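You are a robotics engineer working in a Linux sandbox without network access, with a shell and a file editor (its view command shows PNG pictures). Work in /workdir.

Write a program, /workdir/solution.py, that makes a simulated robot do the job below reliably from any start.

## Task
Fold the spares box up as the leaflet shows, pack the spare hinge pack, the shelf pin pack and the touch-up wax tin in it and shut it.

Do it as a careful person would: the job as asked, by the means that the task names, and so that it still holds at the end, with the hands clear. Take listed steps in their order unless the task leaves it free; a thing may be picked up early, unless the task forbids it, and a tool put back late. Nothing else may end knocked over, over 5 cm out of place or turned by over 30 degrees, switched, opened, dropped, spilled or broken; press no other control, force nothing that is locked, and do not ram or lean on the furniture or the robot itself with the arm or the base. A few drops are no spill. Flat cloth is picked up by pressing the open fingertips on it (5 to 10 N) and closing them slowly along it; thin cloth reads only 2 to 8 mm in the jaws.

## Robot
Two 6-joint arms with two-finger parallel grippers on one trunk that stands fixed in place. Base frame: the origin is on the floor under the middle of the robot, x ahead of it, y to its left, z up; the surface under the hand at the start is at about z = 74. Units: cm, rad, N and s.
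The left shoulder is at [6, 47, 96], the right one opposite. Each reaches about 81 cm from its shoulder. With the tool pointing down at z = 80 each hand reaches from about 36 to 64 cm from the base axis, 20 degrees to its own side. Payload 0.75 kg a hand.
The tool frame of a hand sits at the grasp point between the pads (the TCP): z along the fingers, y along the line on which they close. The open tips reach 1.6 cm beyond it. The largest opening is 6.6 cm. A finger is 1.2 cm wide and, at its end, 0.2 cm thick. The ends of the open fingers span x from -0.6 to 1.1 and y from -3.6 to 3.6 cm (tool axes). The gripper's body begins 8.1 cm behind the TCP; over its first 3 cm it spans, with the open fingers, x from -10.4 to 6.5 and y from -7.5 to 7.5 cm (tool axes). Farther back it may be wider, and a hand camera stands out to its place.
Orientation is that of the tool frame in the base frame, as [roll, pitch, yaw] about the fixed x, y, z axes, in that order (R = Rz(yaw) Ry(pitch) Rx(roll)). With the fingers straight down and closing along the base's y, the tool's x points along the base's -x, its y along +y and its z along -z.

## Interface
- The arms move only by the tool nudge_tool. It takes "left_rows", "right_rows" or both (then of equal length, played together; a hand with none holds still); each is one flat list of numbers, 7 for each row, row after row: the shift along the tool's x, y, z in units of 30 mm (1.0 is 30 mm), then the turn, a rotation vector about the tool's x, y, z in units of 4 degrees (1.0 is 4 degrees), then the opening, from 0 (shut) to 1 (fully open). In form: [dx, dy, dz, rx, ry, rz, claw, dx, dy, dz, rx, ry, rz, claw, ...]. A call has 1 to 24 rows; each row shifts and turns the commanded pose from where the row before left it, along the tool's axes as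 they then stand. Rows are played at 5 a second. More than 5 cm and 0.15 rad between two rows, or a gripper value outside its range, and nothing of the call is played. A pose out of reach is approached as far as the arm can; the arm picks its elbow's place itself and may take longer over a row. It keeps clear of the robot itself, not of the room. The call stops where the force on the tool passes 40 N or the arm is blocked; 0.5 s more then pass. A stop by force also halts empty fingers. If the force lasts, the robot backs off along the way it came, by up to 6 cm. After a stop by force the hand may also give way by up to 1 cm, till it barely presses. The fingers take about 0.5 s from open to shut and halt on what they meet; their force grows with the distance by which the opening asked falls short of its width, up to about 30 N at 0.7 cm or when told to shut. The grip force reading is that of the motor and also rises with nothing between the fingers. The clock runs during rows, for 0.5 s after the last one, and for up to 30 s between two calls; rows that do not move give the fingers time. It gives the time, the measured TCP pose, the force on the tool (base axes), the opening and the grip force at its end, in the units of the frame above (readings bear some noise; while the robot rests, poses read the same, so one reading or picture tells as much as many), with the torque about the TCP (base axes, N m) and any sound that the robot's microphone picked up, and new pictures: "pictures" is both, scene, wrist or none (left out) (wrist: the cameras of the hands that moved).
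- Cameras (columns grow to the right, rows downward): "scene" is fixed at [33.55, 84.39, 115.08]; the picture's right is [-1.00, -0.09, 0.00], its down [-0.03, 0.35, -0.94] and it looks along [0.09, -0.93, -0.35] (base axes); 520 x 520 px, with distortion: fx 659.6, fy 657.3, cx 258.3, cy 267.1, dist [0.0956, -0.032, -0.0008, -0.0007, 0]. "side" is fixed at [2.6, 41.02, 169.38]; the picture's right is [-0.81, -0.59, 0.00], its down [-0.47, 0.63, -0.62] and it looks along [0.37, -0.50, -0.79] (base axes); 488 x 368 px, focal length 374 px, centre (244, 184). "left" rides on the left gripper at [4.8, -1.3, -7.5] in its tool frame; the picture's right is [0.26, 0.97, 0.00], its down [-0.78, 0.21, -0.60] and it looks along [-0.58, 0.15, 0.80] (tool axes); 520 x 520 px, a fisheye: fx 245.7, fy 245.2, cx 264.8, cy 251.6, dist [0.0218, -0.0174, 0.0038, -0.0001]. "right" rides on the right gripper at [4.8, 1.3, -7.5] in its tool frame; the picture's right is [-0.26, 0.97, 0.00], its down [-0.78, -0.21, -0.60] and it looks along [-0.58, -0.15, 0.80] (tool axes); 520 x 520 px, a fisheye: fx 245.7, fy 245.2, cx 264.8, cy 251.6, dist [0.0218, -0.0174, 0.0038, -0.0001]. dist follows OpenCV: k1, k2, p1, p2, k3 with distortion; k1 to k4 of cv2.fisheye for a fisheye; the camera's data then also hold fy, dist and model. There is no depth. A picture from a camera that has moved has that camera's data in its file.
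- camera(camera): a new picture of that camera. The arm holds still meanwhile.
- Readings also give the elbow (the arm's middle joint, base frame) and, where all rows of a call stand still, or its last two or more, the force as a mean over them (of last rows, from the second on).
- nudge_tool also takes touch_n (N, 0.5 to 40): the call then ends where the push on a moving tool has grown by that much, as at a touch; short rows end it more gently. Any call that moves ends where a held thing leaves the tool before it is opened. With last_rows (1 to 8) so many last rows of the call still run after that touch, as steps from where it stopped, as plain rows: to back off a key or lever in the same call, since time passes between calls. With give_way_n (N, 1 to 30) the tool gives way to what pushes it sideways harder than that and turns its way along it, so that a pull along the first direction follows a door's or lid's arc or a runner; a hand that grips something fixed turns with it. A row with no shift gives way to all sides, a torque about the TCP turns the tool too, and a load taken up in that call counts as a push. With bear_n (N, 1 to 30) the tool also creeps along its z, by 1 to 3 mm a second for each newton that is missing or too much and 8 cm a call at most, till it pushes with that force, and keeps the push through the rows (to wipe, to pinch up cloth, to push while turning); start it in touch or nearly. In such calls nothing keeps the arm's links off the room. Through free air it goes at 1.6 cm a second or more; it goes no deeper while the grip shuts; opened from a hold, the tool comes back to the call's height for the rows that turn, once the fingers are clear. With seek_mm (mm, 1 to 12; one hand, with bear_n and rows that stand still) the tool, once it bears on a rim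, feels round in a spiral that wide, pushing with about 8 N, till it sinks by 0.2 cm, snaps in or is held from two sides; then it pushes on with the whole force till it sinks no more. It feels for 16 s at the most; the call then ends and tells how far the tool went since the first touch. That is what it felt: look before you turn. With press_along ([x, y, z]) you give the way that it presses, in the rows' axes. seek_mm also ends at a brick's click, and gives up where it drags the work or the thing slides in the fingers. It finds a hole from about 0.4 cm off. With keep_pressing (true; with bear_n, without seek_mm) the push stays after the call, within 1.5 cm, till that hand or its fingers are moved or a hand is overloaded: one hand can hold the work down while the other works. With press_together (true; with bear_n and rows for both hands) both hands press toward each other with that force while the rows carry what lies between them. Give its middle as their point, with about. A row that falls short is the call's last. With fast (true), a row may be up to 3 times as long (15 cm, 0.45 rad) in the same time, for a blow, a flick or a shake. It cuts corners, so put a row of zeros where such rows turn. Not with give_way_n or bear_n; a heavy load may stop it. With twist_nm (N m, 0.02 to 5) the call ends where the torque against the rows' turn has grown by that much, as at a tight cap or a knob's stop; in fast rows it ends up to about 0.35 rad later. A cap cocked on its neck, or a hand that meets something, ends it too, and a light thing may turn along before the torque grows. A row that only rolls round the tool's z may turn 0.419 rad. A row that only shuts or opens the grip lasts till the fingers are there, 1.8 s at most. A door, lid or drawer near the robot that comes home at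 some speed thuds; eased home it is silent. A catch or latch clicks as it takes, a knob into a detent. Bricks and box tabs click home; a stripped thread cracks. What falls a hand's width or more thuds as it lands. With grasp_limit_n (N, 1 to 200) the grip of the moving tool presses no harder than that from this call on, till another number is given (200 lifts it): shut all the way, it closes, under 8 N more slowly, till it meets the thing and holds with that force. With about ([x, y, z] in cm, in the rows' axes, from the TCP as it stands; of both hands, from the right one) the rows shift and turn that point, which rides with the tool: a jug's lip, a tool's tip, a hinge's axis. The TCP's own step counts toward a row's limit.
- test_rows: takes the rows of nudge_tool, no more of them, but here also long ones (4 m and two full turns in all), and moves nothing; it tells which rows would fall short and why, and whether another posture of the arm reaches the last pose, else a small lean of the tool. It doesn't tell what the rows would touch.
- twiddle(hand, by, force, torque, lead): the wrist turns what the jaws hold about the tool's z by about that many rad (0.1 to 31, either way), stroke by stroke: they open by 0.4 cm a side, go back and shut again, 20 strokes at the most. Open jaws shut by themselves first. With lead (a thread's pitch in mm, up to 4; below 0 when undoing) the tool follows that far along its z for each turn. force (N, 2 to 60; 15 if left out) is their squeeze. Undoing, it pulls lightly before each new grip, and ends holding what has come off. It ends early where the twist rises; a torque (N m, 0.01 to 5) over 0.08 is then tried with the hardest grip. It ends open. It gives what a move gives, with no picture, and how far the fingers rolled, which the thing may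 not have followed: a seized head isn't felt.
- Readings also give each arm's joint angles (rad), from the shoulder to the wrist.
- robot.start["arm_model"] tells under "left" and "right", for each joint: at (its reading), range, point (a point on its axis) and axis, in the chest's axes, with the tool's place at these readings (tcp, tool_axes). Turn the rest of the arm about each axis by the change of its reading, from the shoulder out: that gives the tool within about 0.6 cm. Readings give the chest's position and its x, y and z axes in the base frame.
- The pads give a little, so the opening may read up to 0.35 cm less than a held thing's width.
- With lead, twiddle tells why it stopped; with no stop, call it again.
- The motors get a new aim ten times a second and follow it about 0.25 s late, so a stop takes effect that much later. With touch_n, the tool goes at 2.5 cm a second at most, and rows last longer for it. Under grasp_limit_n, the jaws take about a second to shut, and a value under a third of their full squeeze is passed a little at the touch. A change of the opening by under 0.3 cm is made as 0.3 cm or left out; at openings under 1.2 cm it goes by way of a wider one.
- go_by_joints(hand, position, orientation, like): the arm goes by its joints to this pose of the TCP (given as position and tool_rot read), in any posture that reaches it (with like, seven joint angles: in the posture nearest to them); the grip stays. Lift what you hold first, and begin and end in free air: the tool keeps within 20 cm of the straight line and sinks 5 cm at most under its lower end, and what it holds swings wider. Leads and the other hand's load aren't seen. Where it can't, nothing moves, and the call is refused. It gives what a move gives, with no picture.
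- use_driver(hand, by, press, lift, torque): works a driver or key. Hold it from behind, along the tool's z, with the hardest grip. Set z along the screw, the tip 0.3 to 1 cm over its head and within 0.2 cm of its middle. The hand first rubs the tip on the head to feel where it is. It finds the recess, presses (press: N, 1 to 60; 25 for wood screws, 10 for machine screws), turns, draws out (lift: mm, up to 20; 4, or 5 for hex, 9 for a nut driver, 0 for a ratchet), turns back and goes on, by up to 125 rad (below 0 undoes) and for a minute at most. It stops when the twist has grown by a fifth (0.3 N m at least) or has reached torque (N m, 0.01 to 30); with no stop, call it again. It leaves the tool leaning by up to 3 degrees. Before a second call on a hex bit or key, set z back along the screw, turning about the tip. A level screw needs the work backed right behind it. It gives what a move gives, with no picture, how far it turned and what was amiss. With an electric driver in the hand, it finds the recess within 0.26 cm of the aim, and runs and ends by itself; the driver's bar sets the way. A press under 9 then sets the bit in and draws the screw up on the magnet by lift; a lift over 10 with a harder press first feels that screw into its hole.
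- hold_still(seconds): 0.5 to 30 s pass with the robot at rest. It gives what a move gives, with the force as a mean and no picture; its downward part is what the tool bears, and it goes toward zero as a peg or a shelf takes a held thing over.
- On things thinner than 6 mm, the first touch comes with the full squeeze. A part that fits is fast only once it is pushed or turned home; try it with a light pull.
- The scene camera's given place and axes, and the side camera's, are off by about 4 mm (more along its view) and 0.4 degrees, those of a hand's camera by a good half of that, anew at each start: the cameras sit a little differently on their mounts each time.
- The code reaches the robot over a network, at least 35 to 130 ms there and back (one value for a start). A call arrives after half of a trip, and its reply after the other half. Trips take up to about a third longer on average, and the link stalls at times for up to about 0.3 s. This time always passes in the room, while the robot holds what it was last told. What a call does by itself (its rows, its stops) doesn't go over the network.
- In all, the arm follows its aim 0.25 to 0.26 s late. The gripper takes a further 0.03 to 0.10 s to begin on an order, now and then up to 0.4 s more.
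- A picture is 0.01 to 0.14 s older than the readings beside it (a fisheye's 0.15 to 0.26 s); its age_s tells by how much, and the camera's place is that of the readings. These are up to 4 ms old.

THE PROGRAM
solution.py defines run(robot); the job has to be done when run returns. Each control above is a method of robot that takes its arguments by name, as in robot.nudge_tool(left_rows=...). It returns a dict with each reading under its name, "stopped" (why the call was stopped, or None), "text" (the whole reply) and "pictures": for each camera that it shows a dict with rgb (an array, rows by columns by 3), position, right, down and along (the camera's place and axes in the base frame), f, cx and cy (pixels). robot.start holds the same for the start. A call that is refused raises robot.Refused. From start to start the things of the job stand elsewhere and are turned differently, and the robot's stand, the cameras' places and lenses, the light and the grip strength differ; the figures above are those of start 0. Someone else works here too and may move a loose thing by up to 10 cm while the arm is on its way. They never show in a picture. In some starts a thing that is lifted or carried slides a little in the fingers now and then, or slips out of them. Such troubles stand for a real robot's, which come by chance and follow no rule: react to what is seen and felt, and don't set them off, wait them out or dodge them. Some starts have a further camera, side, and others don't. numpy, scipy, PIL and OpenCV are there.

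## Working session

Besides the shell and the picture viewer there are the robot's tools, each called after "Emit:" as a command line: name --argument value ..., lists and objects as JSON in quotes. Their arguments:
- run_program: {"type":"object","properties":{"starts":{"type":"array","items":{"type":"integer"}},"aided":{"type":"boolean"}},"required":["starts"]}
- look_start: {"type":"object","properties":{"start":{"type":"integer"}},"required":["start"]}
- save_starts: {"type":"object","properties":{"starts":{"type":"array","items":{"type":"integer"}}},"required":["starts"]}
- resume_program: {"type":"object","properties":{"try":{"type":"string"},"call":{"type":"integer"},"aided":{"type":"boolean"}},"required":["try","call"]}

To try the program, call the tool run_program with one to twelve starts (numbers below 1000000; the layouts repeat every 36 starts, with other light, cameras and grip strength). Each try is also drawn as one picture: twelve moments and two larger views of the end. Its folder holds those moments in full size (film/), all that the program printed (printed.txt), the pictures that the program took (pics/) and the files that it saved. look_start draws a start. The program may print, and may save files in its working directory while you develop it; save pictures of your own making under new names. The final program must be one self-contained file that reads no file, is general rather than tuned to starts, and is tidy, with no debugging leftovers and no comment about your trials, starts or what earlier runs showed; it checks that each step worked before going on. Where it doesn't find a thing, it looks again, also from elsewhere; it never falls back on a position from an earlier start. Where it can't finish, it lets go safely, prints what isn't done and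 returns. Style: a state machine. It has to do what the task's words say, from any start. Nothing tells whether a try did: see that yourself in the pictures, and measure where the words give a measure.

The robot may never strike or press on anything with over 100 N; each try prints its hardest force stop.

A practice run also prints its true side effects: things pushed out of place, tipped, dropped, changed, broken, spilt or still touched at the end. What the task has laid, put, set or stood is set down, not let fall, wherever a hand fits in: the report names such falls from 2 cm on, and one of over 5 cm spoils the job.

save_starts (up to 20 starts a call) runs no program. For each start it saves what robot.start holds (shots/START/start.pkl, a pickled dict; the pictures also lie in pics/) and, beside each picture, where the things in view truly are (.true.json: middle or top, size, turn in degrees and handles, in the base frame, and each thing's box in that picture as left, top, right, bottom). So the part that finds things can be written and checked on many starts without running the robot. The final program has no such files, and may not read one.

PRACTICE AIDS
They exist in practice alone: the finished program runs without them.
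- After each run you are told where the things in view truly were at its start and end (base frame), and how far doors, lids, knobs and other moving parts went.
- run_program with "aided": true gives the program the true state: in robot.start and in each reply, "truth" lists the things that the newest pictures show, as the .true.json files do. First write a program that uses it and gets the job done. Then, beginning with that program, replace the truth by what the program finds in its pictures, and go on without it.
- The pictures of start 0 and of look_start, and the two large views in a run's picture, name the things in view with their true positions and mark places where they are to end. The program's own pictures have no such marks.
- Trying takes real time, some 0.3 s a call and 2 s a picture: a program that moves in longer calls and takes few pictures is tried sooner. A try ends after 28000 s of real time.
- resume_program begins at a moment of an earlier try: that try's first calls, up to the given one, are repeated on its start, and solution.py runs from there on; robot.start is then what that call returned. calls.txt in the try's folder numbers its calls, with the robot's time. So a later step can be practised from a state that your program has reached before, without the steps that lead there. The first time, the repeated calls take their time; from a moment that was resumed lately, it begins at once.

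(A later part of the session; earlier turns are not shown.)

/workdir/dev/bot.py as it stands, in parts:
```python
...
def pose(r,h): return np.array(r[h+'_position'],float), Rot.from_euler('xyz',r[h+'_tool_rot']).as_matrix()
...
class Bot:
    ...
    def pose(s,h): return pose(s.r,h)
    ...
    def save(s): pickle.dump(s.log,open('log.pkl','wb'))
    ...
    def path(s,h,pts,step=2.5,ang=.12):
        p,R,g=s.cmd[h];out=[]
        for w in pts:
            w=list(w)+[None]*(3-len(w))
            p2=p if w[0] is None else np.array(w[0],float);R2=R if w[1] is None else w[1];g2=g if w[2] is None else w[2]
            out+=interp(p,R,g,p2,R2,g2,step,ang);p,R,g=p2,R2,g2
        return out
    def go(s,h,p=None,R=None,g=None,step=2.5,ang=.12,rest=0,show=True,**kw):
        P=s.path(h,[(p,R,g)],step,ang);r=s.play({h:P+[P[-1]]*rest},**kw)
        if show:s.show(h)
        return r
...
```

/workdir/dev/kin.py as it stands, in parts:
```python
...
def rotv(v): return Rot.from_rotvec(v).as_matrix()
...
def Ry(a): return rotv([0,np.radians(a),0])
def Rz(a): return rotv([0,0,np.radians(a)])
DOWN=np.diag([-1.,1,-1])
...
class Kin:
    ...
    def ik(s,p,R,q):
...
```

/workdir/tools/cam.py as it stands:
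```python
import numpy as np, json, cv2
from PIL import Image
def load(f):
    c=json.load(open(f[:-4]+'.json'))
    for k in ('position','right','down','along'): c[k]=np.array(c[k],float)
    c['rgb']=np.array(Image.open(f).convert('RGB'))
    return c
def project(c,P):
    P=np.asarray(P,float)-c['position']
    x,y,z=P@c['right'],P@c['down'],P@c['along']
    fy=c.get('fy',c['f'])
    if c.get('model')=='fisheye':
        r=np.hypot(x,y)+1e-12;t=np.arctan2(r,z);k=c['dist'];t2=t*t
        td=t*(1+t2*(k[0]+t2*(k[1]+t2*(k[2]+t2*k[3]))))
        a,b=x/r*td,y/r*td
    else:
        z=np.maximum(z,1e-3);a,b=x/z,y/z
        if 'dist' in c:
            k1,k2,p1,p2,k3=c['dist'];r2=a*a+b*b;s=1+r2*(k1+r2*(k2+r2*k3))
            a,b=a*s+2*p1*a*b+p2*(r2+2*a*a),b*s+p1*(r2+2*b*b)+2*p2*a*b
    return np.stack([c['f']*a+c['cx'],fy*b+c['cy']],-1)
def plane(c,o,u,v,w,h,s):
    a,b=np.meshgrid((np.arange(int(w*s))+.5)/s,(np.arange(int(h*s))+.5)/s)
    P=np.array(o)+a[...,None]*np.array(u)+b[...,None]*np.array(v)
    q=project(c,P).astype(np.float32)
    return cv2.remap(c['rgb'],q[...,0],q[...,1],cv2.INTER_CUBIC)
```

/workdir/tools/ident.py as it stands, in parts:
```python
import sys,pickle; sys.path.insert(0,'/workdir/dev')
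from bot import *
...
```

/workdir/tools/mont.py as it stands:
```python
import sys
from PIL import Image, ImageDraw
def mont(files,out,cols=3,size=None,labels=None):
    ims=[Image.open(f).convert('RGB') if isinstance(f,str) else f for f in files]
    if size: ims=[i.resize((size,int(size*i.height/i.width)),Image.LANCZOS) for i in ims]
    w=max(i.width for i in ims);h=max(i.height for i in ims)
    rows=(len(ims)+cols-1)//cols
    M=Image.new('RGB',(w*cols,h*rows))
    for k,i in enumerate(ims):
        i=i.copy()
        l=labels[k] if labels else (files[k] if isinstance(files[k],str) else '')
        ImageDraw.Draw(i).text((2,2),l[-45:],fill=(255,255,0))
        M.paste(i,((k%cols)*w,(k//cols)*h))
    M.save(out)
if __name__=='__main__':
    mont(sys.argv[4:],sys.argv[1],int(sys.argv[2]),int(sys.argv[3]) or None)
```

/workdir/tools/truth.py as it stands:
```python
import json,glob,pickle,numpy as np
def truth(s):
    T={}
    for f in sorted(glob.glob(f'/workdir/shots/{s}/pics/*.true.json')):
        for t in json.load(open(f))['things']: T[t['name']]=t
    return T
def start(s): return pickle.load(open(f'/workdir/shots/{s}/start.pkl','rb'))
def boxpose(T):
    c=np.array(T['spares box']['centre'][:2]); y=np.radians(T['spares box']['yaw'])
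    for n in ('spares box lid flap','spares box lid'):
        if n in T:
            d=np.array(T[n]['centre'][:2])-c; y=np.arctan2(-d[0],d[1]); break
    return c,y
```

View /workdir/v/a.png

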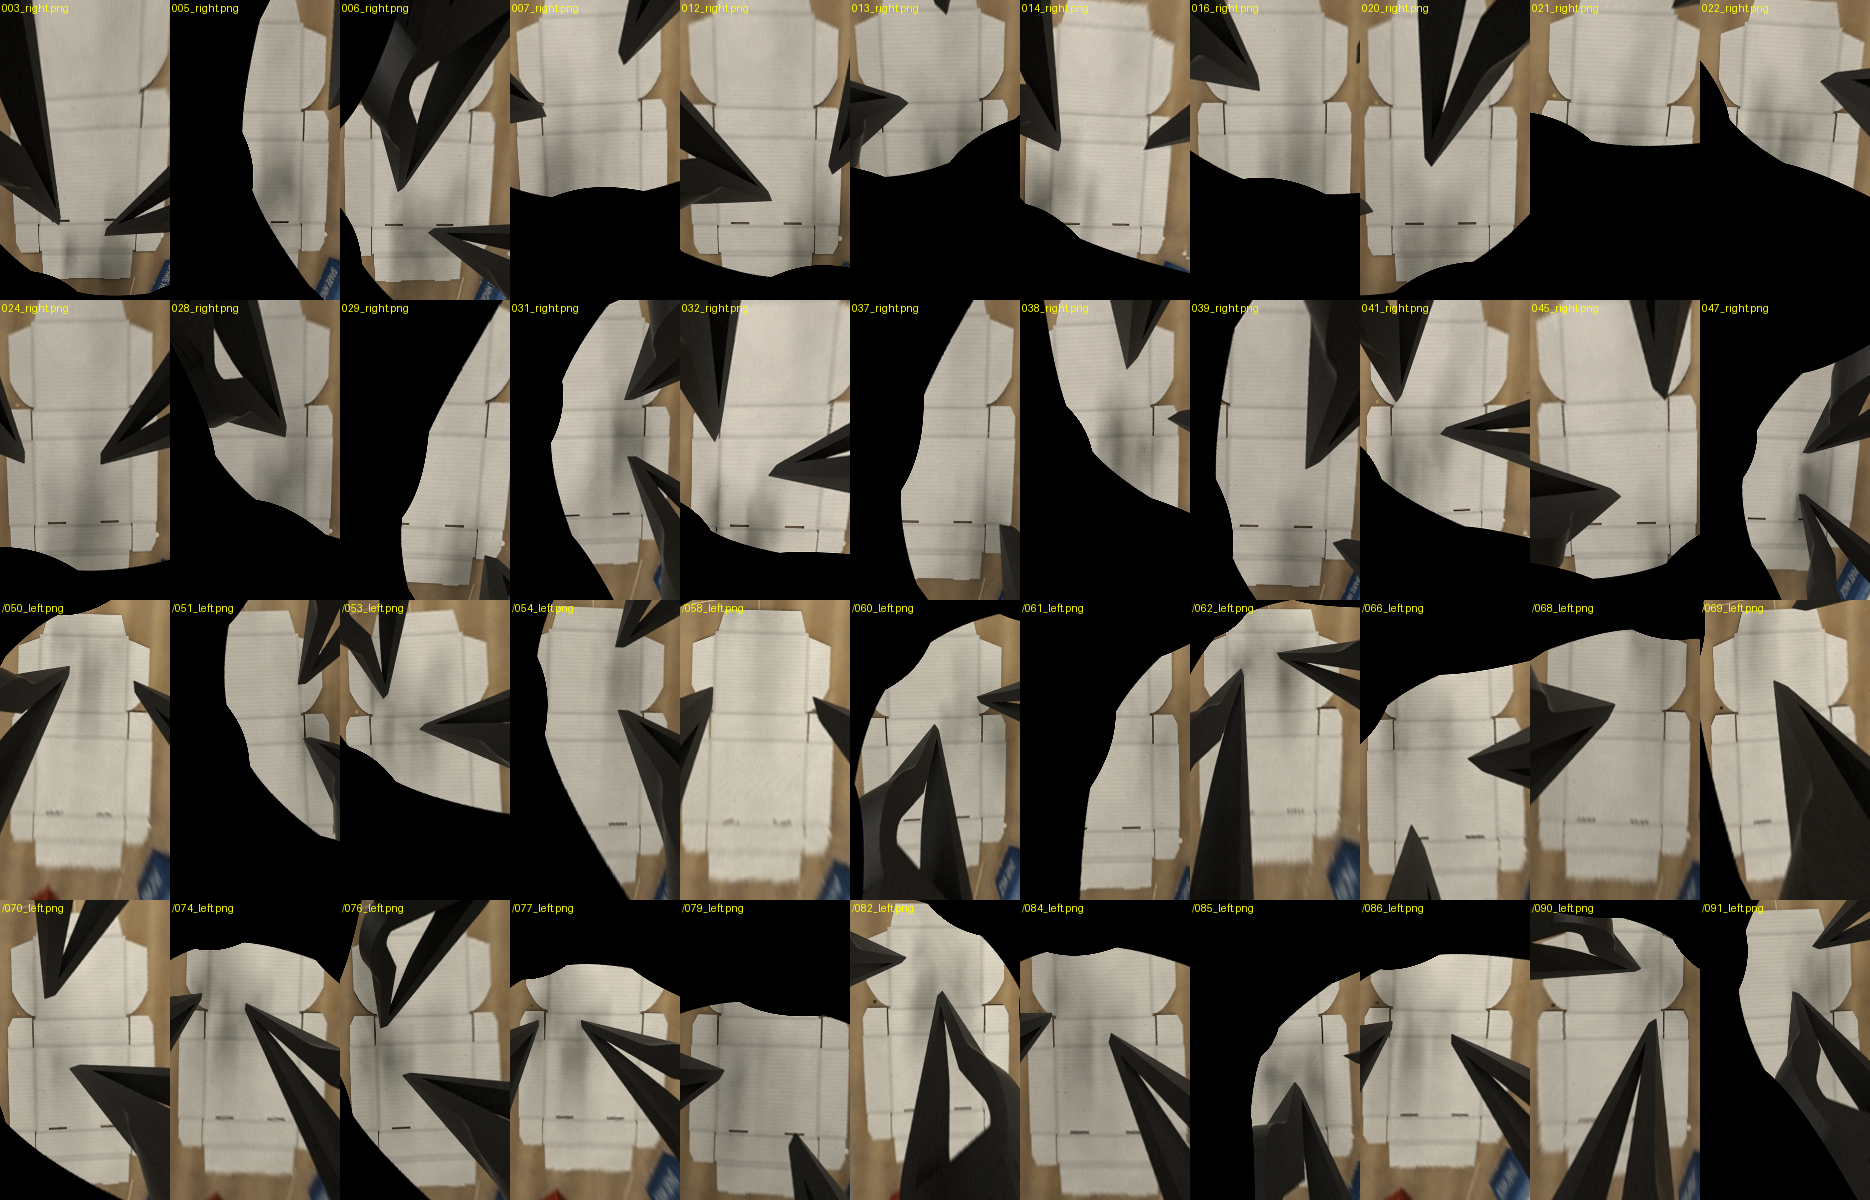

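```bash
cd /workdir; python3 tools/mont.py v/a.png 2 900 runs/004_start25/pics/012_right.png runs/004_start25/pics/062_left.png
```

```text
(no output)
```

View /workdir/v/a.png

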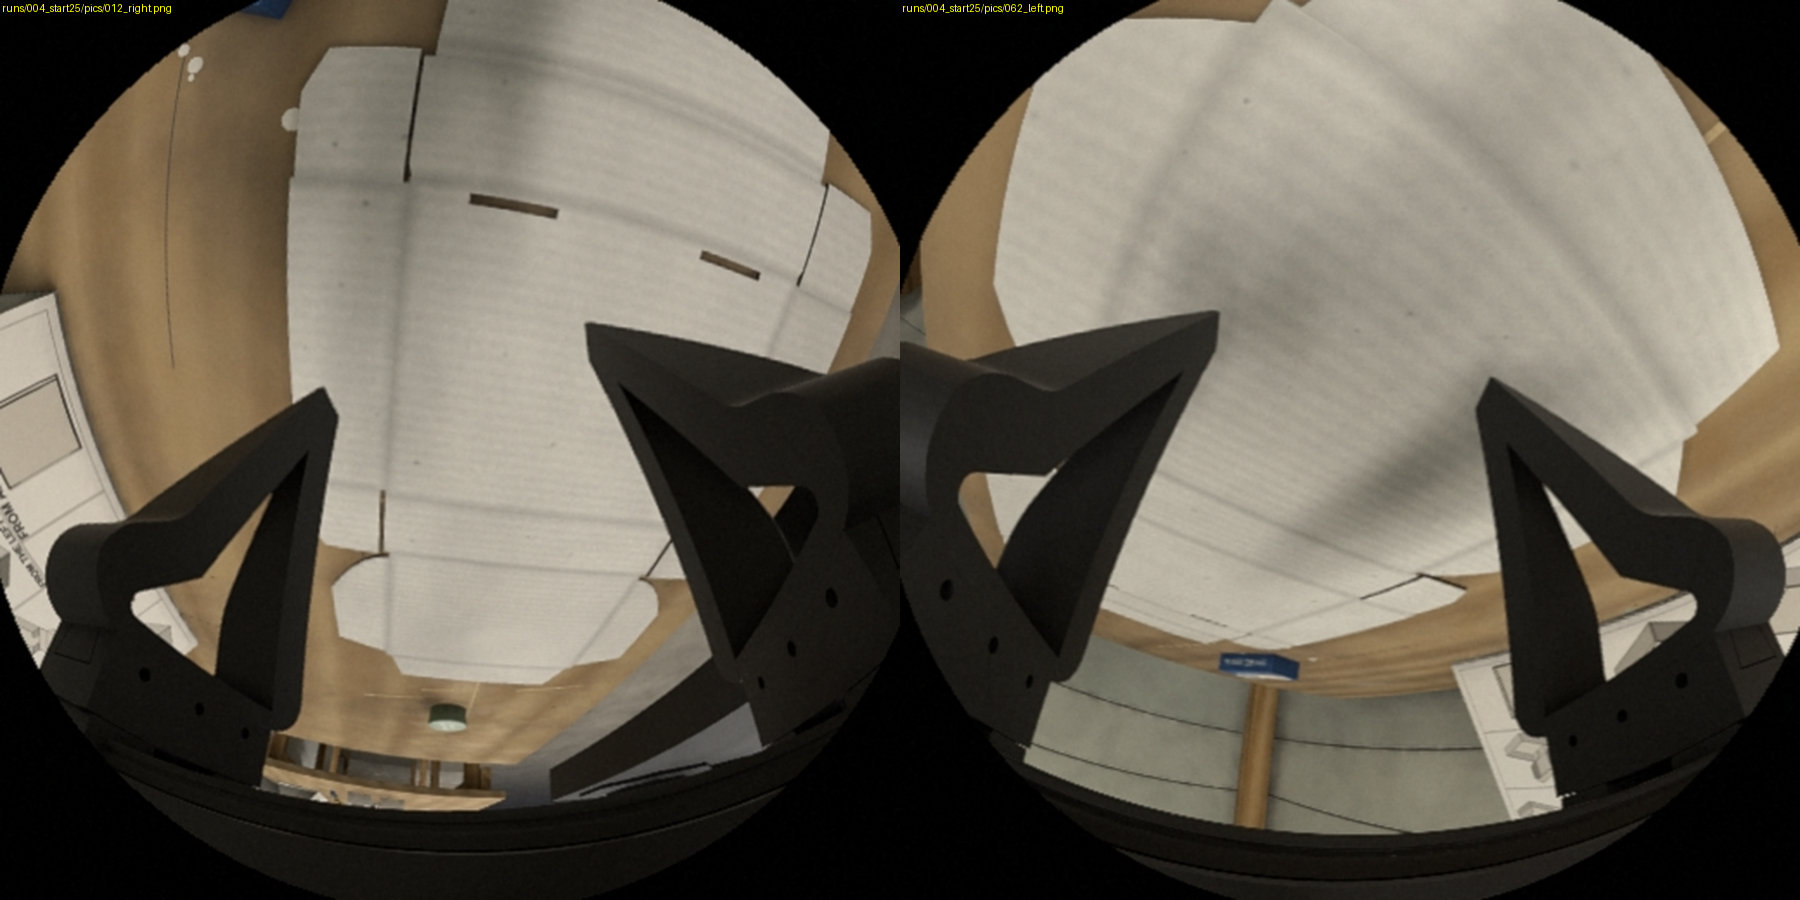

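```bash
cd /workdir; cat > dev/vis0.py <<'E'
import numpy as np, cv2
from kin import *
import sys; sys.path.insert(0,'/workdir/tools')
from cam import project,load
from scipy.ndimage import map_coordinates
HALF=[(0,-19.6),(3.6,-19.6),(3.7,-19.87),(7.0,-19.87),(7.1,-19.6),(9.3,-19.6),(9.3,-14.0),(9.65,-14.0),(9.65,-8.4),(9.85,-8.4),(9.85,-14.2),(13.7,-14.2),(14.85,-12.4),(14.85,-8.32),(14.98,-8.32),
(14.98,8.32),(14.85,8.32),(14.85,12.4),(13.7,14.2),(9.85,14.2),(9.85,8.4),(9.65,8.4),(9.65,14),(9.2,14.3),(11.3,15.7),(12.8,18),(13.3,20),(13.3,27.8),(9.2,29.8),(8.9,30.25),(7.7,34.7),(0,34.7)]
SLOT=[(3.55,-8.2),(3.55,-7.8),(7.15,-7.8),(7.15,-8.2),(3.55,-8.2)]
def samples(step=.5):
    P=[];N=[]
    for poly in(HALF,SLOT):
        for a,b in zip(poly[:-1],poly[1:]):
            a=np.array(a,float);b=np.array(b,float);L=np.linalg.norm(b-a)
            if L<.39:continue
            n=max(1,int(L/step));d=(b-a)/L
            for i in range(n):
                p=a+(b-a)*(i+.5)/n
                for s in(1,-1): P.append([p[0]*s,p[1],0]);N.append([d[1]*s,-d[0],0])
    return np.array(P),np.array(N)
def moved(c,x):
    R=rotv(x[3:6]);d=dict(c);d['position']=c['position']+x[:3]
    for k in('right','down','along'):d[k]=R@c[k]
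    return d
def fit(c,o,Rb,x=None,ranges=(30,30,20,20,12,8,5,3,3)):
    P,N=samples();P=P@Rb.T+o;N=N@Rb.T
    rgb=c['rgb'].astype(np.float32);I=cv2.GaussianBlur(np.log(rgb[...,2]+8),(0,0),.8)
    mx=cv2.GaussianBlur(rgb.max(2),(0,0),1)
    dark=cv2.dilate(cv2.morphologyEx((mx<55).astype(np.uint8),cv2.MORPH_OPEN,np.ones((7,7))),np.ones((7,7)))
    x=np.zeros(6) if x is None else x.copy()
    for rg in ranges:
        d=moved(c,x);q=project(d,P);T=np.cross(N,Rb[:,2]);t=project(d,P+.05*T)-q;n=np.c_[t[:,1],-t[:,0]];n/=np.linalg.norm(n,axis=1)[:,None]
        n*=np.sign(((project(d,P+.05*N)-q)*n).sum(1))[:,None]
        s=np.arange(-rg-1,rg+1.01,.5);Q=q[:,None]+s[None,:,None]*n[:,None]
        v=map_coordinates(I,[Q[...,1],Q[...,0]],order=1,mode='nearest');v=np.exp(v);g=(v[:,:-4]-v[:,4:])/v[:,:-4]
        bad=map_coordinates(dark,[Q[...,1],Q[...,0]],order=0,cval=1)[:,2:-2]>0
        g=(v[:,:-4]-v[:,4:])/np.maximum(v[:,:-4].max(1)[:,None],60);g[bad]=0;ss=s[2:-2]
        k=(g*np.exp(-(ss/rg)**2*.7)).argmax(1);i=np.arange(len(k));k=np.clip(k,1,len(ss)-2)
        a,b,e=g[i,k-1],g[i,k],g[i,k+1];off=ss[k]+.5*np.clip(.5*(a-e)/np.minimum(a-2*b+e,-1e-6),-1,1)
        ok=(b>.12)&~bad[:,len(ss)//2]
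        Jm=np.stack([((project(moved(c,x+np.eye(6)[j]*1e-4),P)-q)*n).sum(1)/1e-4 for j in range(6)],1)
        W0=np.diag(1/np.array([1,1,1,.06,.06,.06])**2);dx=np.zeros(6)
        for it in range(8):
            r=off-Jm@dx;sg=max(.6,rg/(3+it));w=ok/(1+(r/sg)**2)**2/sg**2*.2
            dx=np.linalg.solve(Jm.T@(w[:,None]*Jm)+W0,Jm.T@(w*off)-W0@x)
        x+=dx
    return x,int((ok&(abs(r)<1)).sum()),int((~bad[:,len(ss)//2]).sum())
E
cat > tools/t1.py <<'E'
import sys; sys.path[:0]=['/workdir/tools','/workdir/dev']
from vis0 import *
from truth import *
from cam import plane
from PIL import Image
import glob,pickle
np.set_printoptions(precision=2,suppress=True,linewidth=200)
fs=sorted(glob.glob('runs/004_start25/pics/*.png'))[4:]
T=truth(25);c,y=boxpose(T);Rb=rotv([0,0,y]);o=np.r_[c,74.28]
S=24;acc=0;wsum=0;out={}
for f in fs:
    cam=load(f);x,n,m=fit(cam,o,Rb);out[f]=x,n,m
    if n<.6*m:print(f[-13:],x[:3],np.degrees(x[3:]),n,m);continue
    d=moved(cam,x);im=plane(d,o-16*Rb[:,0]+36*Rb[:,1],Rb[:,0],-Rb[:,1],32,57,S).astype(np.float32)
    a,b=np.meshgrid(np.arange(32*S)/S-16,36-np.arange(57*S)/S);P=o+a[...,None]*Rb[:,0]+b[...,None]*Rb[:,1]-d['position'];r=np.linalg.norm(P,axis=2)
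    w=(1-cv2.dilate(cv2.morphologyEx((im.max(2)<55).astype(np.uint8),cv2.MORPH_OPEN,np.ones((15,15))),np.ones((25,25))))*(abs(P[...,2])/r**2)**3
    acc=acc+im*w[...,None];wsum=wsum+w
pickle.dump(out,open('v/fit.pkl','wb'))
acc=acc+acc[:,::-1];wsum=wsum+wsum[:,::-1]
im=(acc/(wsum[...,None]+1e-20)).clip(0,255).astype(np.uint8);np.save('v/flat.npy',im)
im=cv2.resize(im[:,16*S:],None,fx=2,fy=2);S*=2
for p in HALF+SLOT: cv2.circle(im,(int(p[0]*S),int((36-p[1])*S)),2,(255,0,0),-1)
for u in range(16):
    for v in range(-20,36): cv2.circle(im,(u*S,(36-v)*S),1,(0,0,255),-1)
for v in range(-20,36,2): cv2.putText(im,str(v),(0,(36-v)*S),0,.5,(0,0,255))
h=im.shape[0]//2
Image.fromarray(np.concatenate([im[:h],im[h:]],1)).save('v/a.png')
E
time python3 tools/t1.py
```

```text
013_right.png [ 0.39 -0.83 -0.21] [-3.78 -0.13 -1.44] 86 150
021_right.png [-0.09 -0.87 -0.11] [-3.67 -0.05  2.02] 112 197
/051_left.png [ 0.09 -0.02 -0.31] [ 0.53  0.27 -0.66] 62 104
real	0m14.014s
user	0m13.022s
sys	0m1.522s
```

View /workdir/v/a.png

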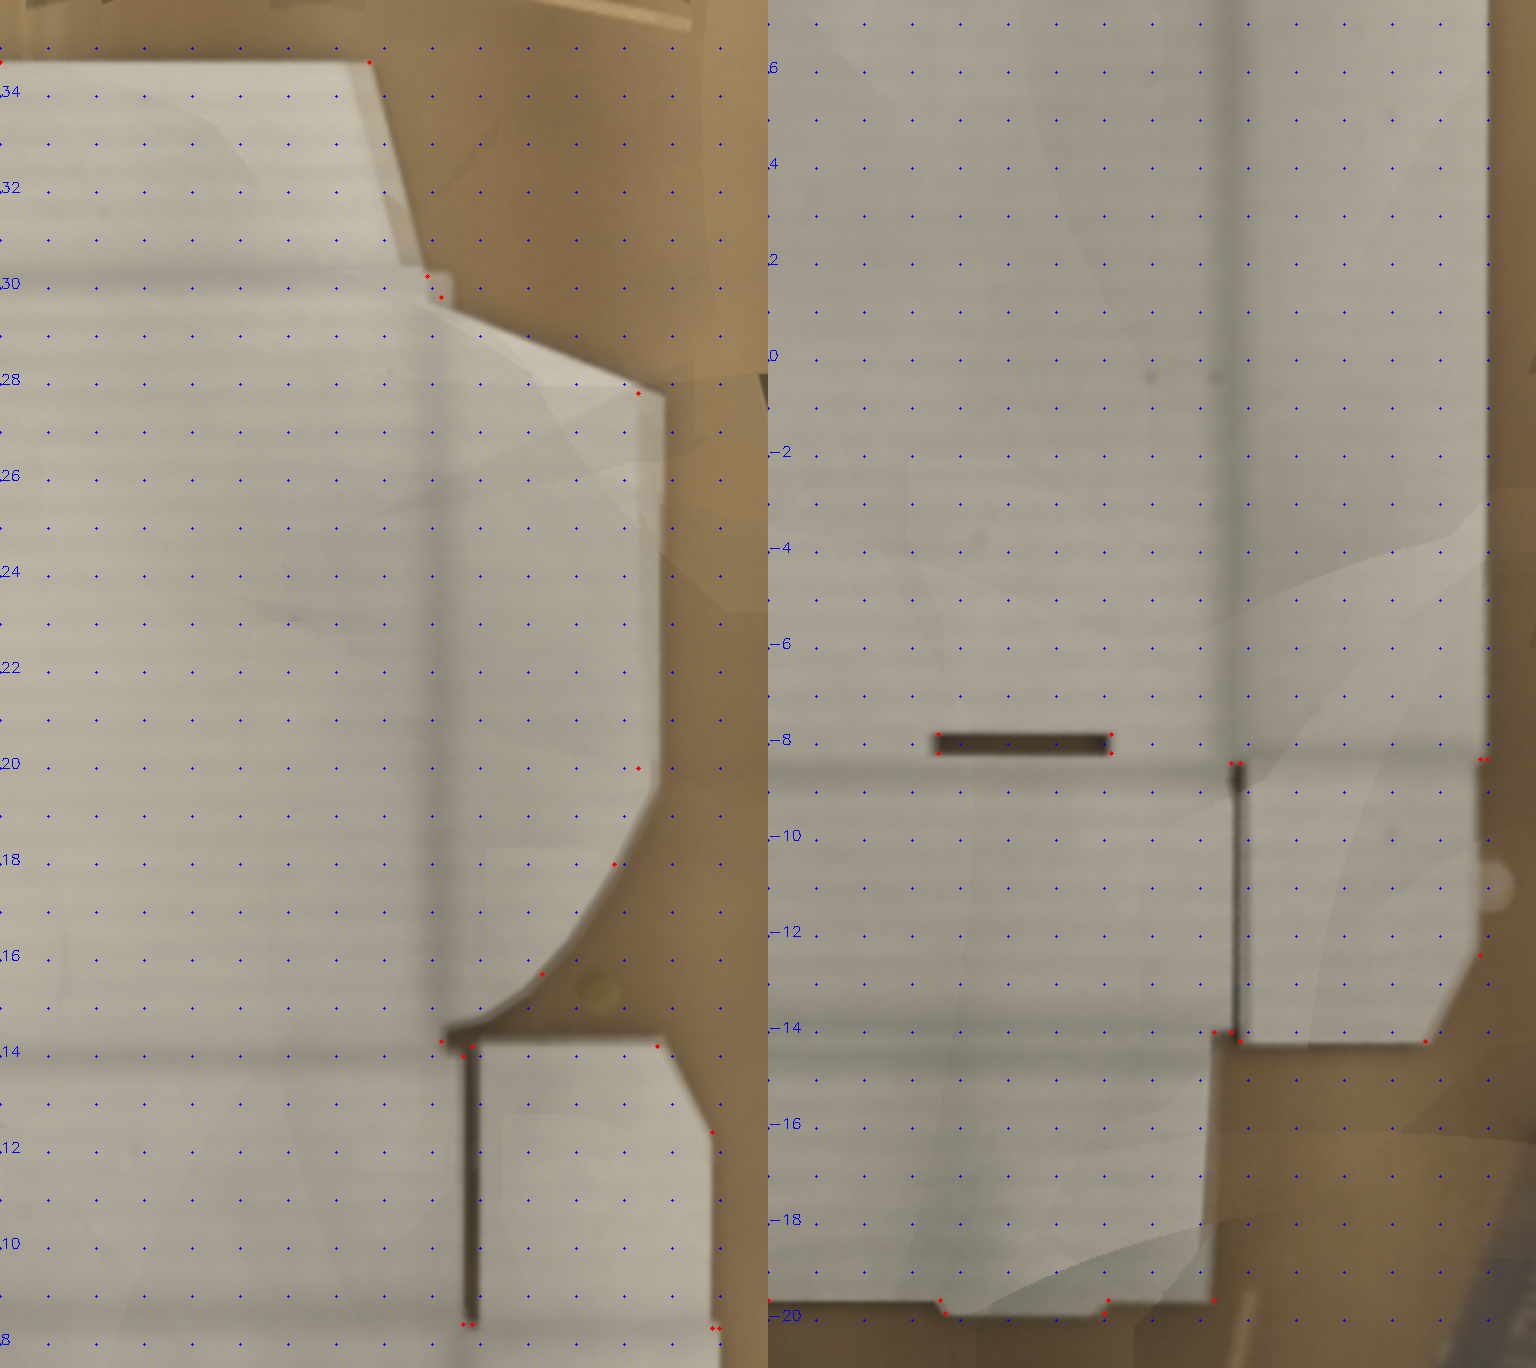

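```bash
cd /workdir; python3 - <<'E'
import re
s=open('dev/vis0.py').read()
a=s.index('HALF=');b=s.index('def samples')
s=s[:a]+'''HALF=[(0,-19.6),(3.55,-19.6),(3.75,-19.9),(6.9,-19.9),(7.1,-19.6),(9.2,-19.6),(9.25,-14.0),(9.65,-14.0),(9.65,-8.4),(9.95,-8.4),(9.95,-14.3),(13.85,-14.3),(14.8,-12.3),(14.8,-8.32),(14.98,-8.32),
(14.98,8.32),(14.8,8.32),(14.8,12.3),(13.85,14.3),(9.95,14.3),(9.95,8.4),(9.65,8.4),(9.65,14),(9.2,14.0),(9.2,14.6),(10,14.75),(11,15.4),(12,16.5),(13,18.2),(13.7,19.7),(13.7,27.75),(9.2,29.7),(9.2,30.3),(8.65,30.3),(7.5,34.7),(0,34.7)]
SLOT=[(3.5,-8.23),(3.5,-7.78),(7.15,-7.78),(7.15,-8.23),(3.5,-8.23)]
'''+s[b:]
open('dev/vis0.py','w').write(s)
E
python3 tools/t1.py; cat > tools/t2.py <<'E'
import sys; sys.path[:0]=['/workdir/tools','/workdir/dev']
from vis0 import *
from bot import *
import pickle
out=pickle.load(open('v/fit.pkl','rb'));L=[e for e in pickle.load(open('runs/004_start25/log.pkl','rb')) if e['r'].get('pictures')]
np.set_printoptions(formatter={'float':lambda x:'%5.2f'%x})
for (f,(x,n,m)),e in zip(out.items(),L):
    h='left' if 'left' in f else 'right';p,R=pose(e['r'],h);c=load(f)
    dp=c['position']+x[:3]+rotv(x[3:])@(p-c['position'])-p
    print(f[-13:-8],n,m,'tcp',dp,'rot',np.degrees(x[3:]),'tool',R.T@dp,np.degrees(R.T@x[3:]),'q',np.array(e['r'][h+'_joint angles'])[J])
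E
python3 tools/t2.py
```

```text
003_r 236 290 tcp [-0.30 -0.68  0.30] rot [-2.76  1.07 -0.35] tool [ 0.66  0.19 -0.40] [-0.52  2.88  0.59] q [ 0.60  0.46  1.89  0.23  0.73 -0.97]
005_r 192 194 tcp [-0.08  0.03 -0.08] rot [-1.91 -1.44 -0.29] tool [ 0.09  0.07  0.03] [ 2.16 -0.50 -0.94] q [ 0.93  0.62  1.47 -0.52  0.64  0.84]
006_r 220 248 tcp [ 0.69  0.24  0.17] rot [-1.98 -1.71  0.17] tool [-0.69 -0.23 -0.16] [ 2.62 -0.12 -0.18] q [ 0.81  0.50  1.75  0.00  0.89  0.14]
007_r 198 199 tcp [ 0.56 -1.05 -0.11] rot [-2.71 -0.36 -2.82] tool [ 1.19 -0.01  0.04] [-0.73  3.32  1.96] q [ 1.09  0.55  1.43 -0.17  0.89 -0.85]
012_r 306 333 tcp [-0.28  0.23  0.26] rot [-2.87 -0.67  0.50] tool [-0.32  0.15 -0.26] [-0.56  2.88 -0.60] q [ 0.68  0.68  1.26 -0.00  1.16 -1.31]
013_r 150 151 tcp [ 0.63 -1.46 -0.37] rot [-3.93  0.08 -0.82] tool [ 1.36  0.89 -0.19] [-3.18  2.40  0.51] q [ 0.94  0.76  1.15  0.23  0.87 -1.72]
014_r 238 246 tcp [ 0.74  0.18  0.17] rot [-1.84 -1.34  1.38] tool [-0.32 -0.69  0.17] [ 1.24  0.84 -2.19] q [ 1.14  0.40  1.91 -0.59  0.58  0.22]
016_r 200 204 tcp [-0.35 -0.83 -0.52] rot [-3.15 -1.14 -0.92] tool [ 0.86  0.55  0.19] [ 0.78  3.39 -0.02] q [ 0.93  0.64  1.23  0.03  0.93 -0.80]
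020_r 295 328 tcp [ 0.60  0.25  0.04] rot [-2.24 -0.69 -0.49] tool [ 0.17 -0.63 -0.02] [-0.82  2.21  0.45] q [ 0.84  0.30  1.85  0.05  0.95 -1.43]
021_r 195 195 tcp [-0.31 -1.07 -0.56] rot [-3.74  0.21  2.60] tool [ 1.22  0.14 -0.21] [-1.23  3.88 -2.05] q [ 0.99  0.56  1.47  0.57  0.60 -0.83]
022_r 174 176 tcp [-0.52 -0.35 -0.38] rot [-2.61 -0.51  2.96] tool [ 0.73 -0.01  0.03] [ 0.76  2.40 -3.08] q [ 1.03  0.68  1.36  0.33  0.53  0.11]
024_r 283 305 tcp [ 0.31  0.13 -0.03] rot [-2.04 -0.46 -1.58] tool [-0.13 -0.31  0.02] [ 0.46  2.02  1.61] q [ 0.90  0.44  1.58  0.04  1.12 -0.71]
028_r 139 141 tcp [-0.45 -0.68  0.10] rot [-2.49  0.12 -0.31] tool [ 0.66  0.30 -0.38] [ 0.00  2.39 -0.78] q [ 0.90  0.65  1.39 -0.38  0.74 -0.37]
029_r 192 198 tcp [-0.43  0.79 -0.56] rot [-3.22 -0.56  2.40] tool [ 0.76  0.49  0.54] [ 1.93  0.14 -3.57] q [ 0.63  0.31  1.98  0.02  0.30  0.76]
031_r 158 163 tcp [-0.18 -0.76 -0.25] rot [-3.09 -1.14 -0.95] tool [ 0.28 -0.75  0.21] [ 3.27 -0.88  0.54] q [ 0.96  1.08  0.59 -0.09  1.38  0.89]
032_r 210 222 tcp [-0.19  0.43 -0.32] rot [-2.75  1.16  1.31] tool [-0.13  0.32  0.45] [-0.35  3.09 -0.97] q [ 0.86  0.35  2.06  0.56  0.38 -0.74]
037_r 210 211 tcp [-0.32 -0.04 -0.42] rot [-2.50 -0.41  0.69] tool [ 0.41 -0.16  0.30] [ 2.21 -0.29 -1.38] q [ 0.73  0.46  1.56  0.03  0.76  0.79]
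038_r 129 129 tcp [ 0.20 -0.78  0.09] rot [-2.38  0.31 -2.51] tool [ 0.30 -0.69 -0.29] [ 2.47  1.75  1.68] q [ 0.97  0.81  1.19 -0.06  0.68  0.24]
039_r 171 175 tcp [-0.27  0.80 -0.54] rot [-2.28 -0.63  1.20] tool [ 0.06  0.78  0.63] [ 1.95  0.56 -1.71] q [ 0.69  0.32  1.83  0.05  0.72  0.22]
041_r 197 205 tcp [ 0.79 -1.17  0.30] rot [-2.37 -0.97 -1.29] tool [ 0.44 -1.33 -0.33] [ 2.35  1.40  0.87] q [ 1.11  0.74  1.29 -0.08  0.96  0.20]
045_r 263 291 tcp [-0.58  0.43 -0.79] rot [-3.14  1.71 -0.54] tool [-0.58  0.29  0.86] [-3.41  0.72  0.95] q [ 0.54  0.49  1.55  0.41  0.87 -2.22]
047_r 75 75 tcp [ 0.02 -0.31  0.22] rot [-2.77 -1.15  2.15] tool [-0.04 -0.29 -0.24] [ 2.63 -1.11 -2.34] q [ 0.82  0.80  1.27  0.02  0.99  0.85]
/050_ 268 330 tcp [ 0.00  0.53  0.61] rot [-0.56 -0.05  1.47] tool [ 0.41  0.18 -0.67] [-0.35 -0.11 -1.53] q [ 0.78  0.40  1.96 -0.15  0.44 -0.69]
/051_ 98 103 tcp [-0.18  0.30 -0.05] rot [-0.38 -1.31 -2.40] tool [ 0.14  0.32  0.05] [ 0.57 -1.25  2.39] q [ 0.81  1.09  0.60 -0.01  1.45  0.94]
/053_ 152 153 tcp [ 1.31  0.30  0.08] rot [ 0.19  0.92 -2.42] tool [-1.13 -0.73  0.15] [-0.63  1.00  2.32] q [ 1.06  0.64  1.56 -0.18  0.77  1.97]
/054_ 147 154 tcp [-0.22 -0.38 -0.32] rot [-0.22 -1.52  1.44] tool [ 0.23 -0.31  0.39] [ 0.12 -1.80 -1.08] q [ 0.72  0.50  1.66  0.19  0.81  0.57]
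/058_ 292 367 tcp [ 0.42 -0.33 -0.20] rot [-0.40 -0.44  1.74] tool [-0.22  0.36  0.38] [-1.11 -0.20 -1.45] q [ 0.61  0.05  2.25  0.52  0.53 -1.33]
/060_ 222 251 tcp [-0.00  0.85  0.29] rot [-2.22 -1.25 -1.25] tool [ 0.73  0.46 -0.25] [ 0.10 -2.49  1.36] q [ 0.83  0.98  0.85  0.03  1.40 -0.16]
/061_ 184 193 tcp [ 0.03  0.16  0.00] rot [ 0.44 -0.70 -0.36] tool [ 0.03  0.15 -0.06] [-0.42 -0.30  0.75] q [ 0.84  0.70  1.24  0.02  0.64  0.34]
/062_ 219 271 tcp [ 0.32 -0.29  0.00] rot [-0.99 -0.85 -0.10] tool [-0.40  0.17  0.08] [-0.32 -1.26  0.18] q [ 0.79  0.51  1.91  0.14  0.53 -0.46]
/066_ 239 271 tcp [ 0.49  0.96 -0.49] rot [ 0.90 -0.16 -0.63] tool [ 0.55  1.04  0.04] [-0.31  0.70  0.80] q [ 1.05  0.50  1.72  0.17  0.35  0.05]
/068_ 248 298 tcp [-0.33 -0.54 -0.15] rot [-0.32  0.24  1.48] tool [-0.51 -0.19  0.37] [-0.58  0.15 -1.41] q [ 0.55  0.45  1.76  0.73  0.61 -1.98]
/069_ 244 263 tcp [ 0.65 -0.05 -0.08] rot [-0.25 -1.30 -2.64] tool [-0.57  0.17  0.27] [ 0.76 -1.02  2.67] q [ 0.84  0.09  2.29 -0.20  0.42  0.71]
/070_ 264 276 tcp [ 0.22  1.09 -0.06] rot [-0.65 -1.28 -1.72] tool [-0.59  0.95  0.03] [ 1.08 -0.91  1.74] q [ 1.11  0.75  1.07 -0.01  1.29  1.47]
/074_ 253 288 tcp [ 0.15 -0.32  0.13] rot [-0.70  0.20  1.27] tool [-0.30  0.20 -0.09] [ 0.02 -0.58 -1.34] q [ 0.99  0.60  1.67 -0.06  0.77 -0.67]
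/076_ 233 244 tcp [ 0.08  0.52 -0.12] rot [ 0.11 -0.33 -2.14] tool [-0.24  0.48  0.01] [ 0.19  0.25  2.15] q [ 1.13  0.70  1.42 -0.08  0.73  1.51]
/077_ 242 282 tcp [ 0.23 -0.25  0.12] rot [-1.22  0.19  1.06] tool [-0.28  0.22 -0.08] [ 0.17 -1.12 -1.17] q [ 1.05  0.70  1.48 -0.04  0.85 -0.44]
/079_ 247 262 tcp [-0.13  0.44 -0.63] rot [ 0.04  1.38  1.55] tool [ 0.37 -0.54  0.43] [ 1.06  0.01 -1.78] q [ 1.10  0.69  1.25 -0.18  0.84 -0.88]
/082_ 263 286 tcp [-0.19 -1.07 -0.08] rot [-1.73 -0.61 -0.76] tool [-0.91  0.59  0.02] [-1.64 -0.81  0.78] q [ 0.83  0.65  1.50 -0.02  1.06 -1.47]
/084_ 254 265 tcp [ 0.69  0.52 -0.41] rot [ 0.13  1.08 -1.77] tool [ 0.67  0.49  0.48] [ 1.11 -0.39  1.72] q [ 1.04  0.59  1.52 -0.12  0.93 -0.70]
/085_ 112 119 tcp [-0.29  0.21  0.27] rot [ 0.61  0.13 -1.73] tool [ 0.19  0.02 -0.41] [ 0.55  0.08  1.75] q [ 1.04  1.03  0.90 -0.48  0.83  0.50]
/086_ 246 282 tcp [ 1.10 -0.81 -0.22] rot [-1.94 -0.73  1.51] tool [-0.70  1.06  0.55] [-1.00 -1.48 -1.84] q [ 1.09  0.59  1.58 -0.23  0.78 -0.40]
/090_ 234 273 tcp [-0.07 -0.35  0.10] rot [-0.54 -0.96  0.55] tool [-0.22  0.29  0.01] [-0.97  0.72 -0.23] q [ 0.64  0.74  1.39  0.33  0.85 -2.24]
/091_ 92 93 tcp [ 0.44  0.08 -0.22] rot [-0.82 -1.12 -2.52] tool [-0.38  0.23  0.22] [ 0.32 -1.42  2.48] q [ 0.77  0.70  1.40 -0.03  1.07  0.41]
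```

View /workdir/v/a.png

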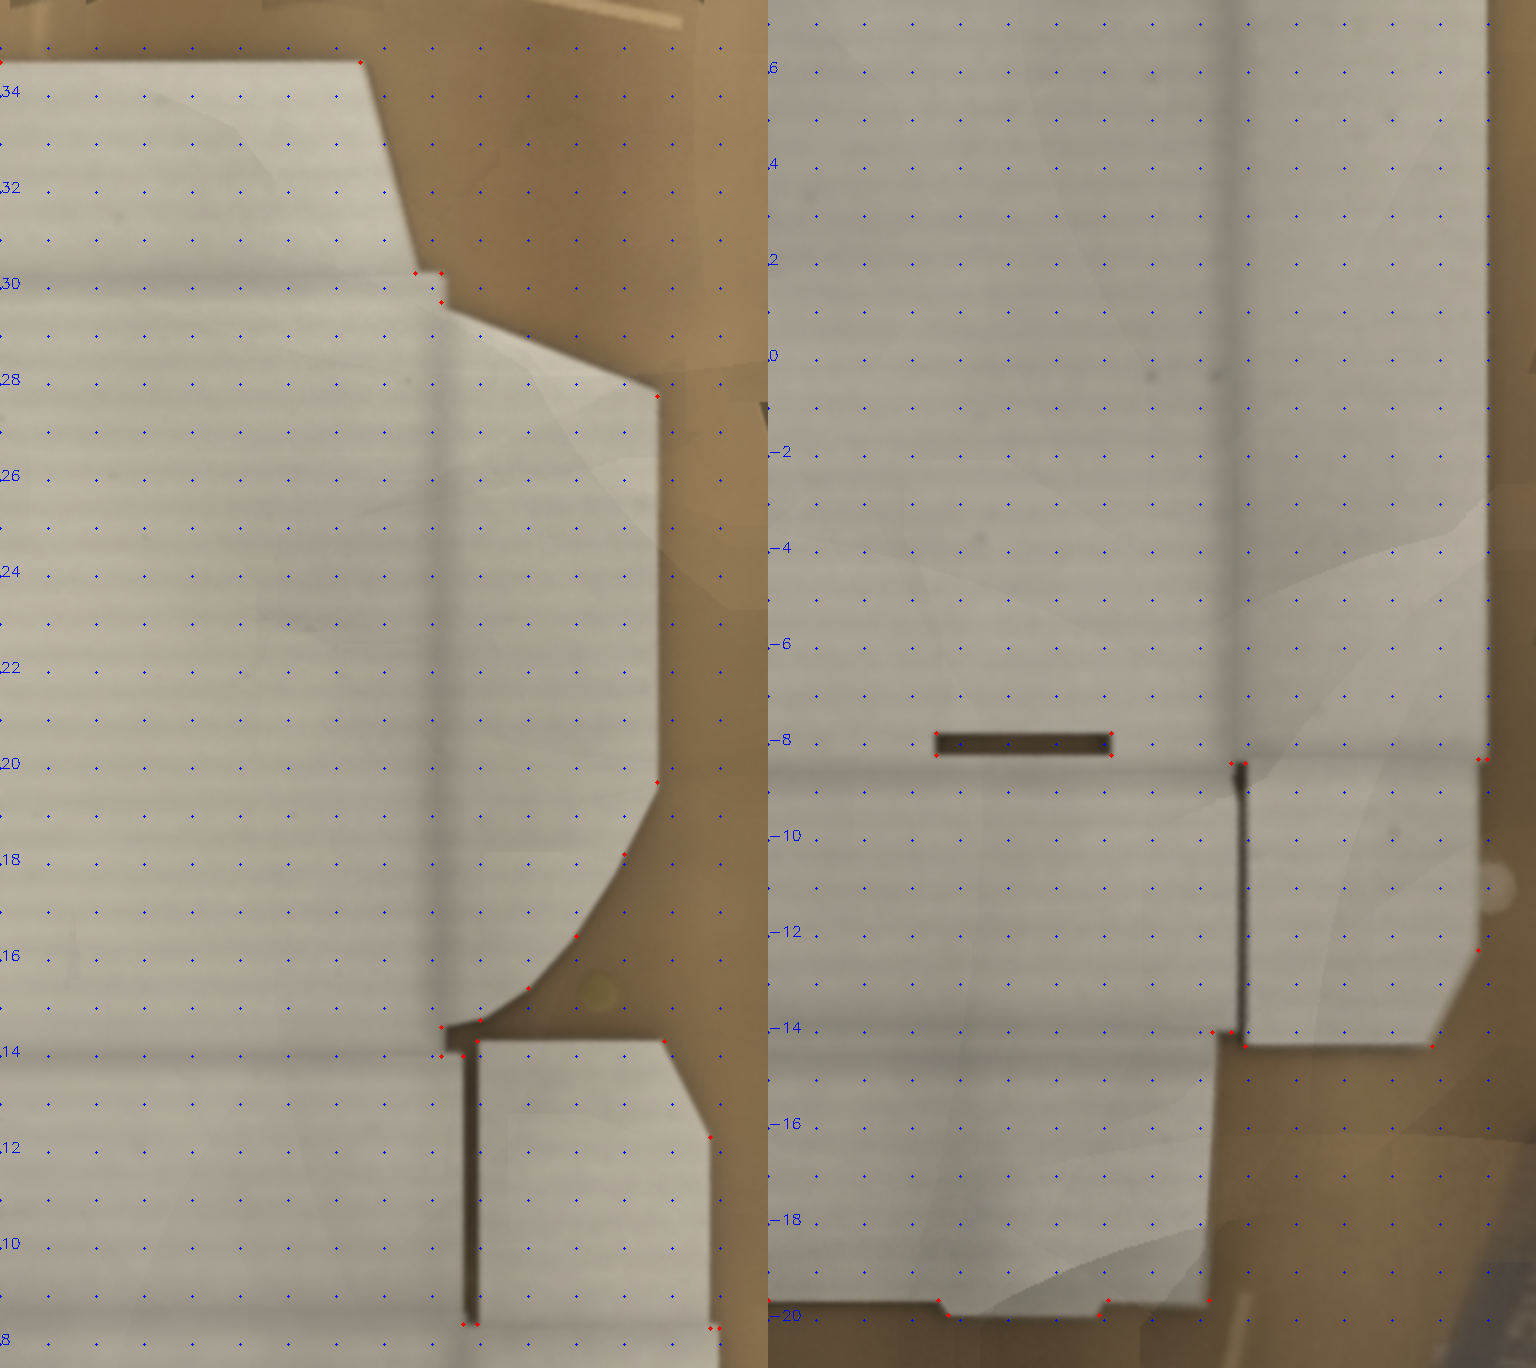

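```bash
cd /workdir; cat > solution.py <<'E'
import sys; sys.path.insert(0,'/workdir/dev')
from bot import *
def run(robot):
    b=Bot(robot);rng=np.random.default_rng(2)
    for h,sg in (('right',-1),('left',1)):
        b.go(h,[35,sg*40,100],DOWN,show=False)
    for h,sg in (('right',-1),('left',1)):
        k=0
        while k<30:
            if k%3==0:
                p=np.array([rng.uniform(28,46),sg*rng.uniform(-8,22),rng.uniform(80,90)])
                R=Rz(-sg*57+rng.uniform(-50,50))@Ry(-rng.uniform(-5,45))@Rz(rng.uniform(-60,60))@DOWN
            else:
                p=b.cmd[h][0]+rng.normal(size=3)*[2,2,1];R=rotv(rng.normal(size=3)*.08)@b.cmd[h][1]
            q,e=b.kin[h].ik(p,R,b.q(h))
            if e>.01 or q[2]<.35 or abs(q[3])>1.5 or abs(q[4])<.25 or abs(q[5])>2.8:continue
            if min((p+R@np.array(o))[2] for o in([-10,0,-11],[6.5,0,-7],[0,7.5,-8],[0,-7.5,-8],[0,3.6,1.6],[0,-3.6,1.6]))<77.5 or min((p+R@np.array(o))[0] for o in([-10,0,-11],[6.5,0,-7],[0,7.5,-8],[0,-7.5,-8]))<20:continue
            k+=1
            b.go(h,p,R,pics='wrist',rest=4,step=2,ang=.08,show=False)
        b.go(h,[35,sg*40,100],DOWN,show=False)
    b.save()
E
```

```text
(no output)
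```

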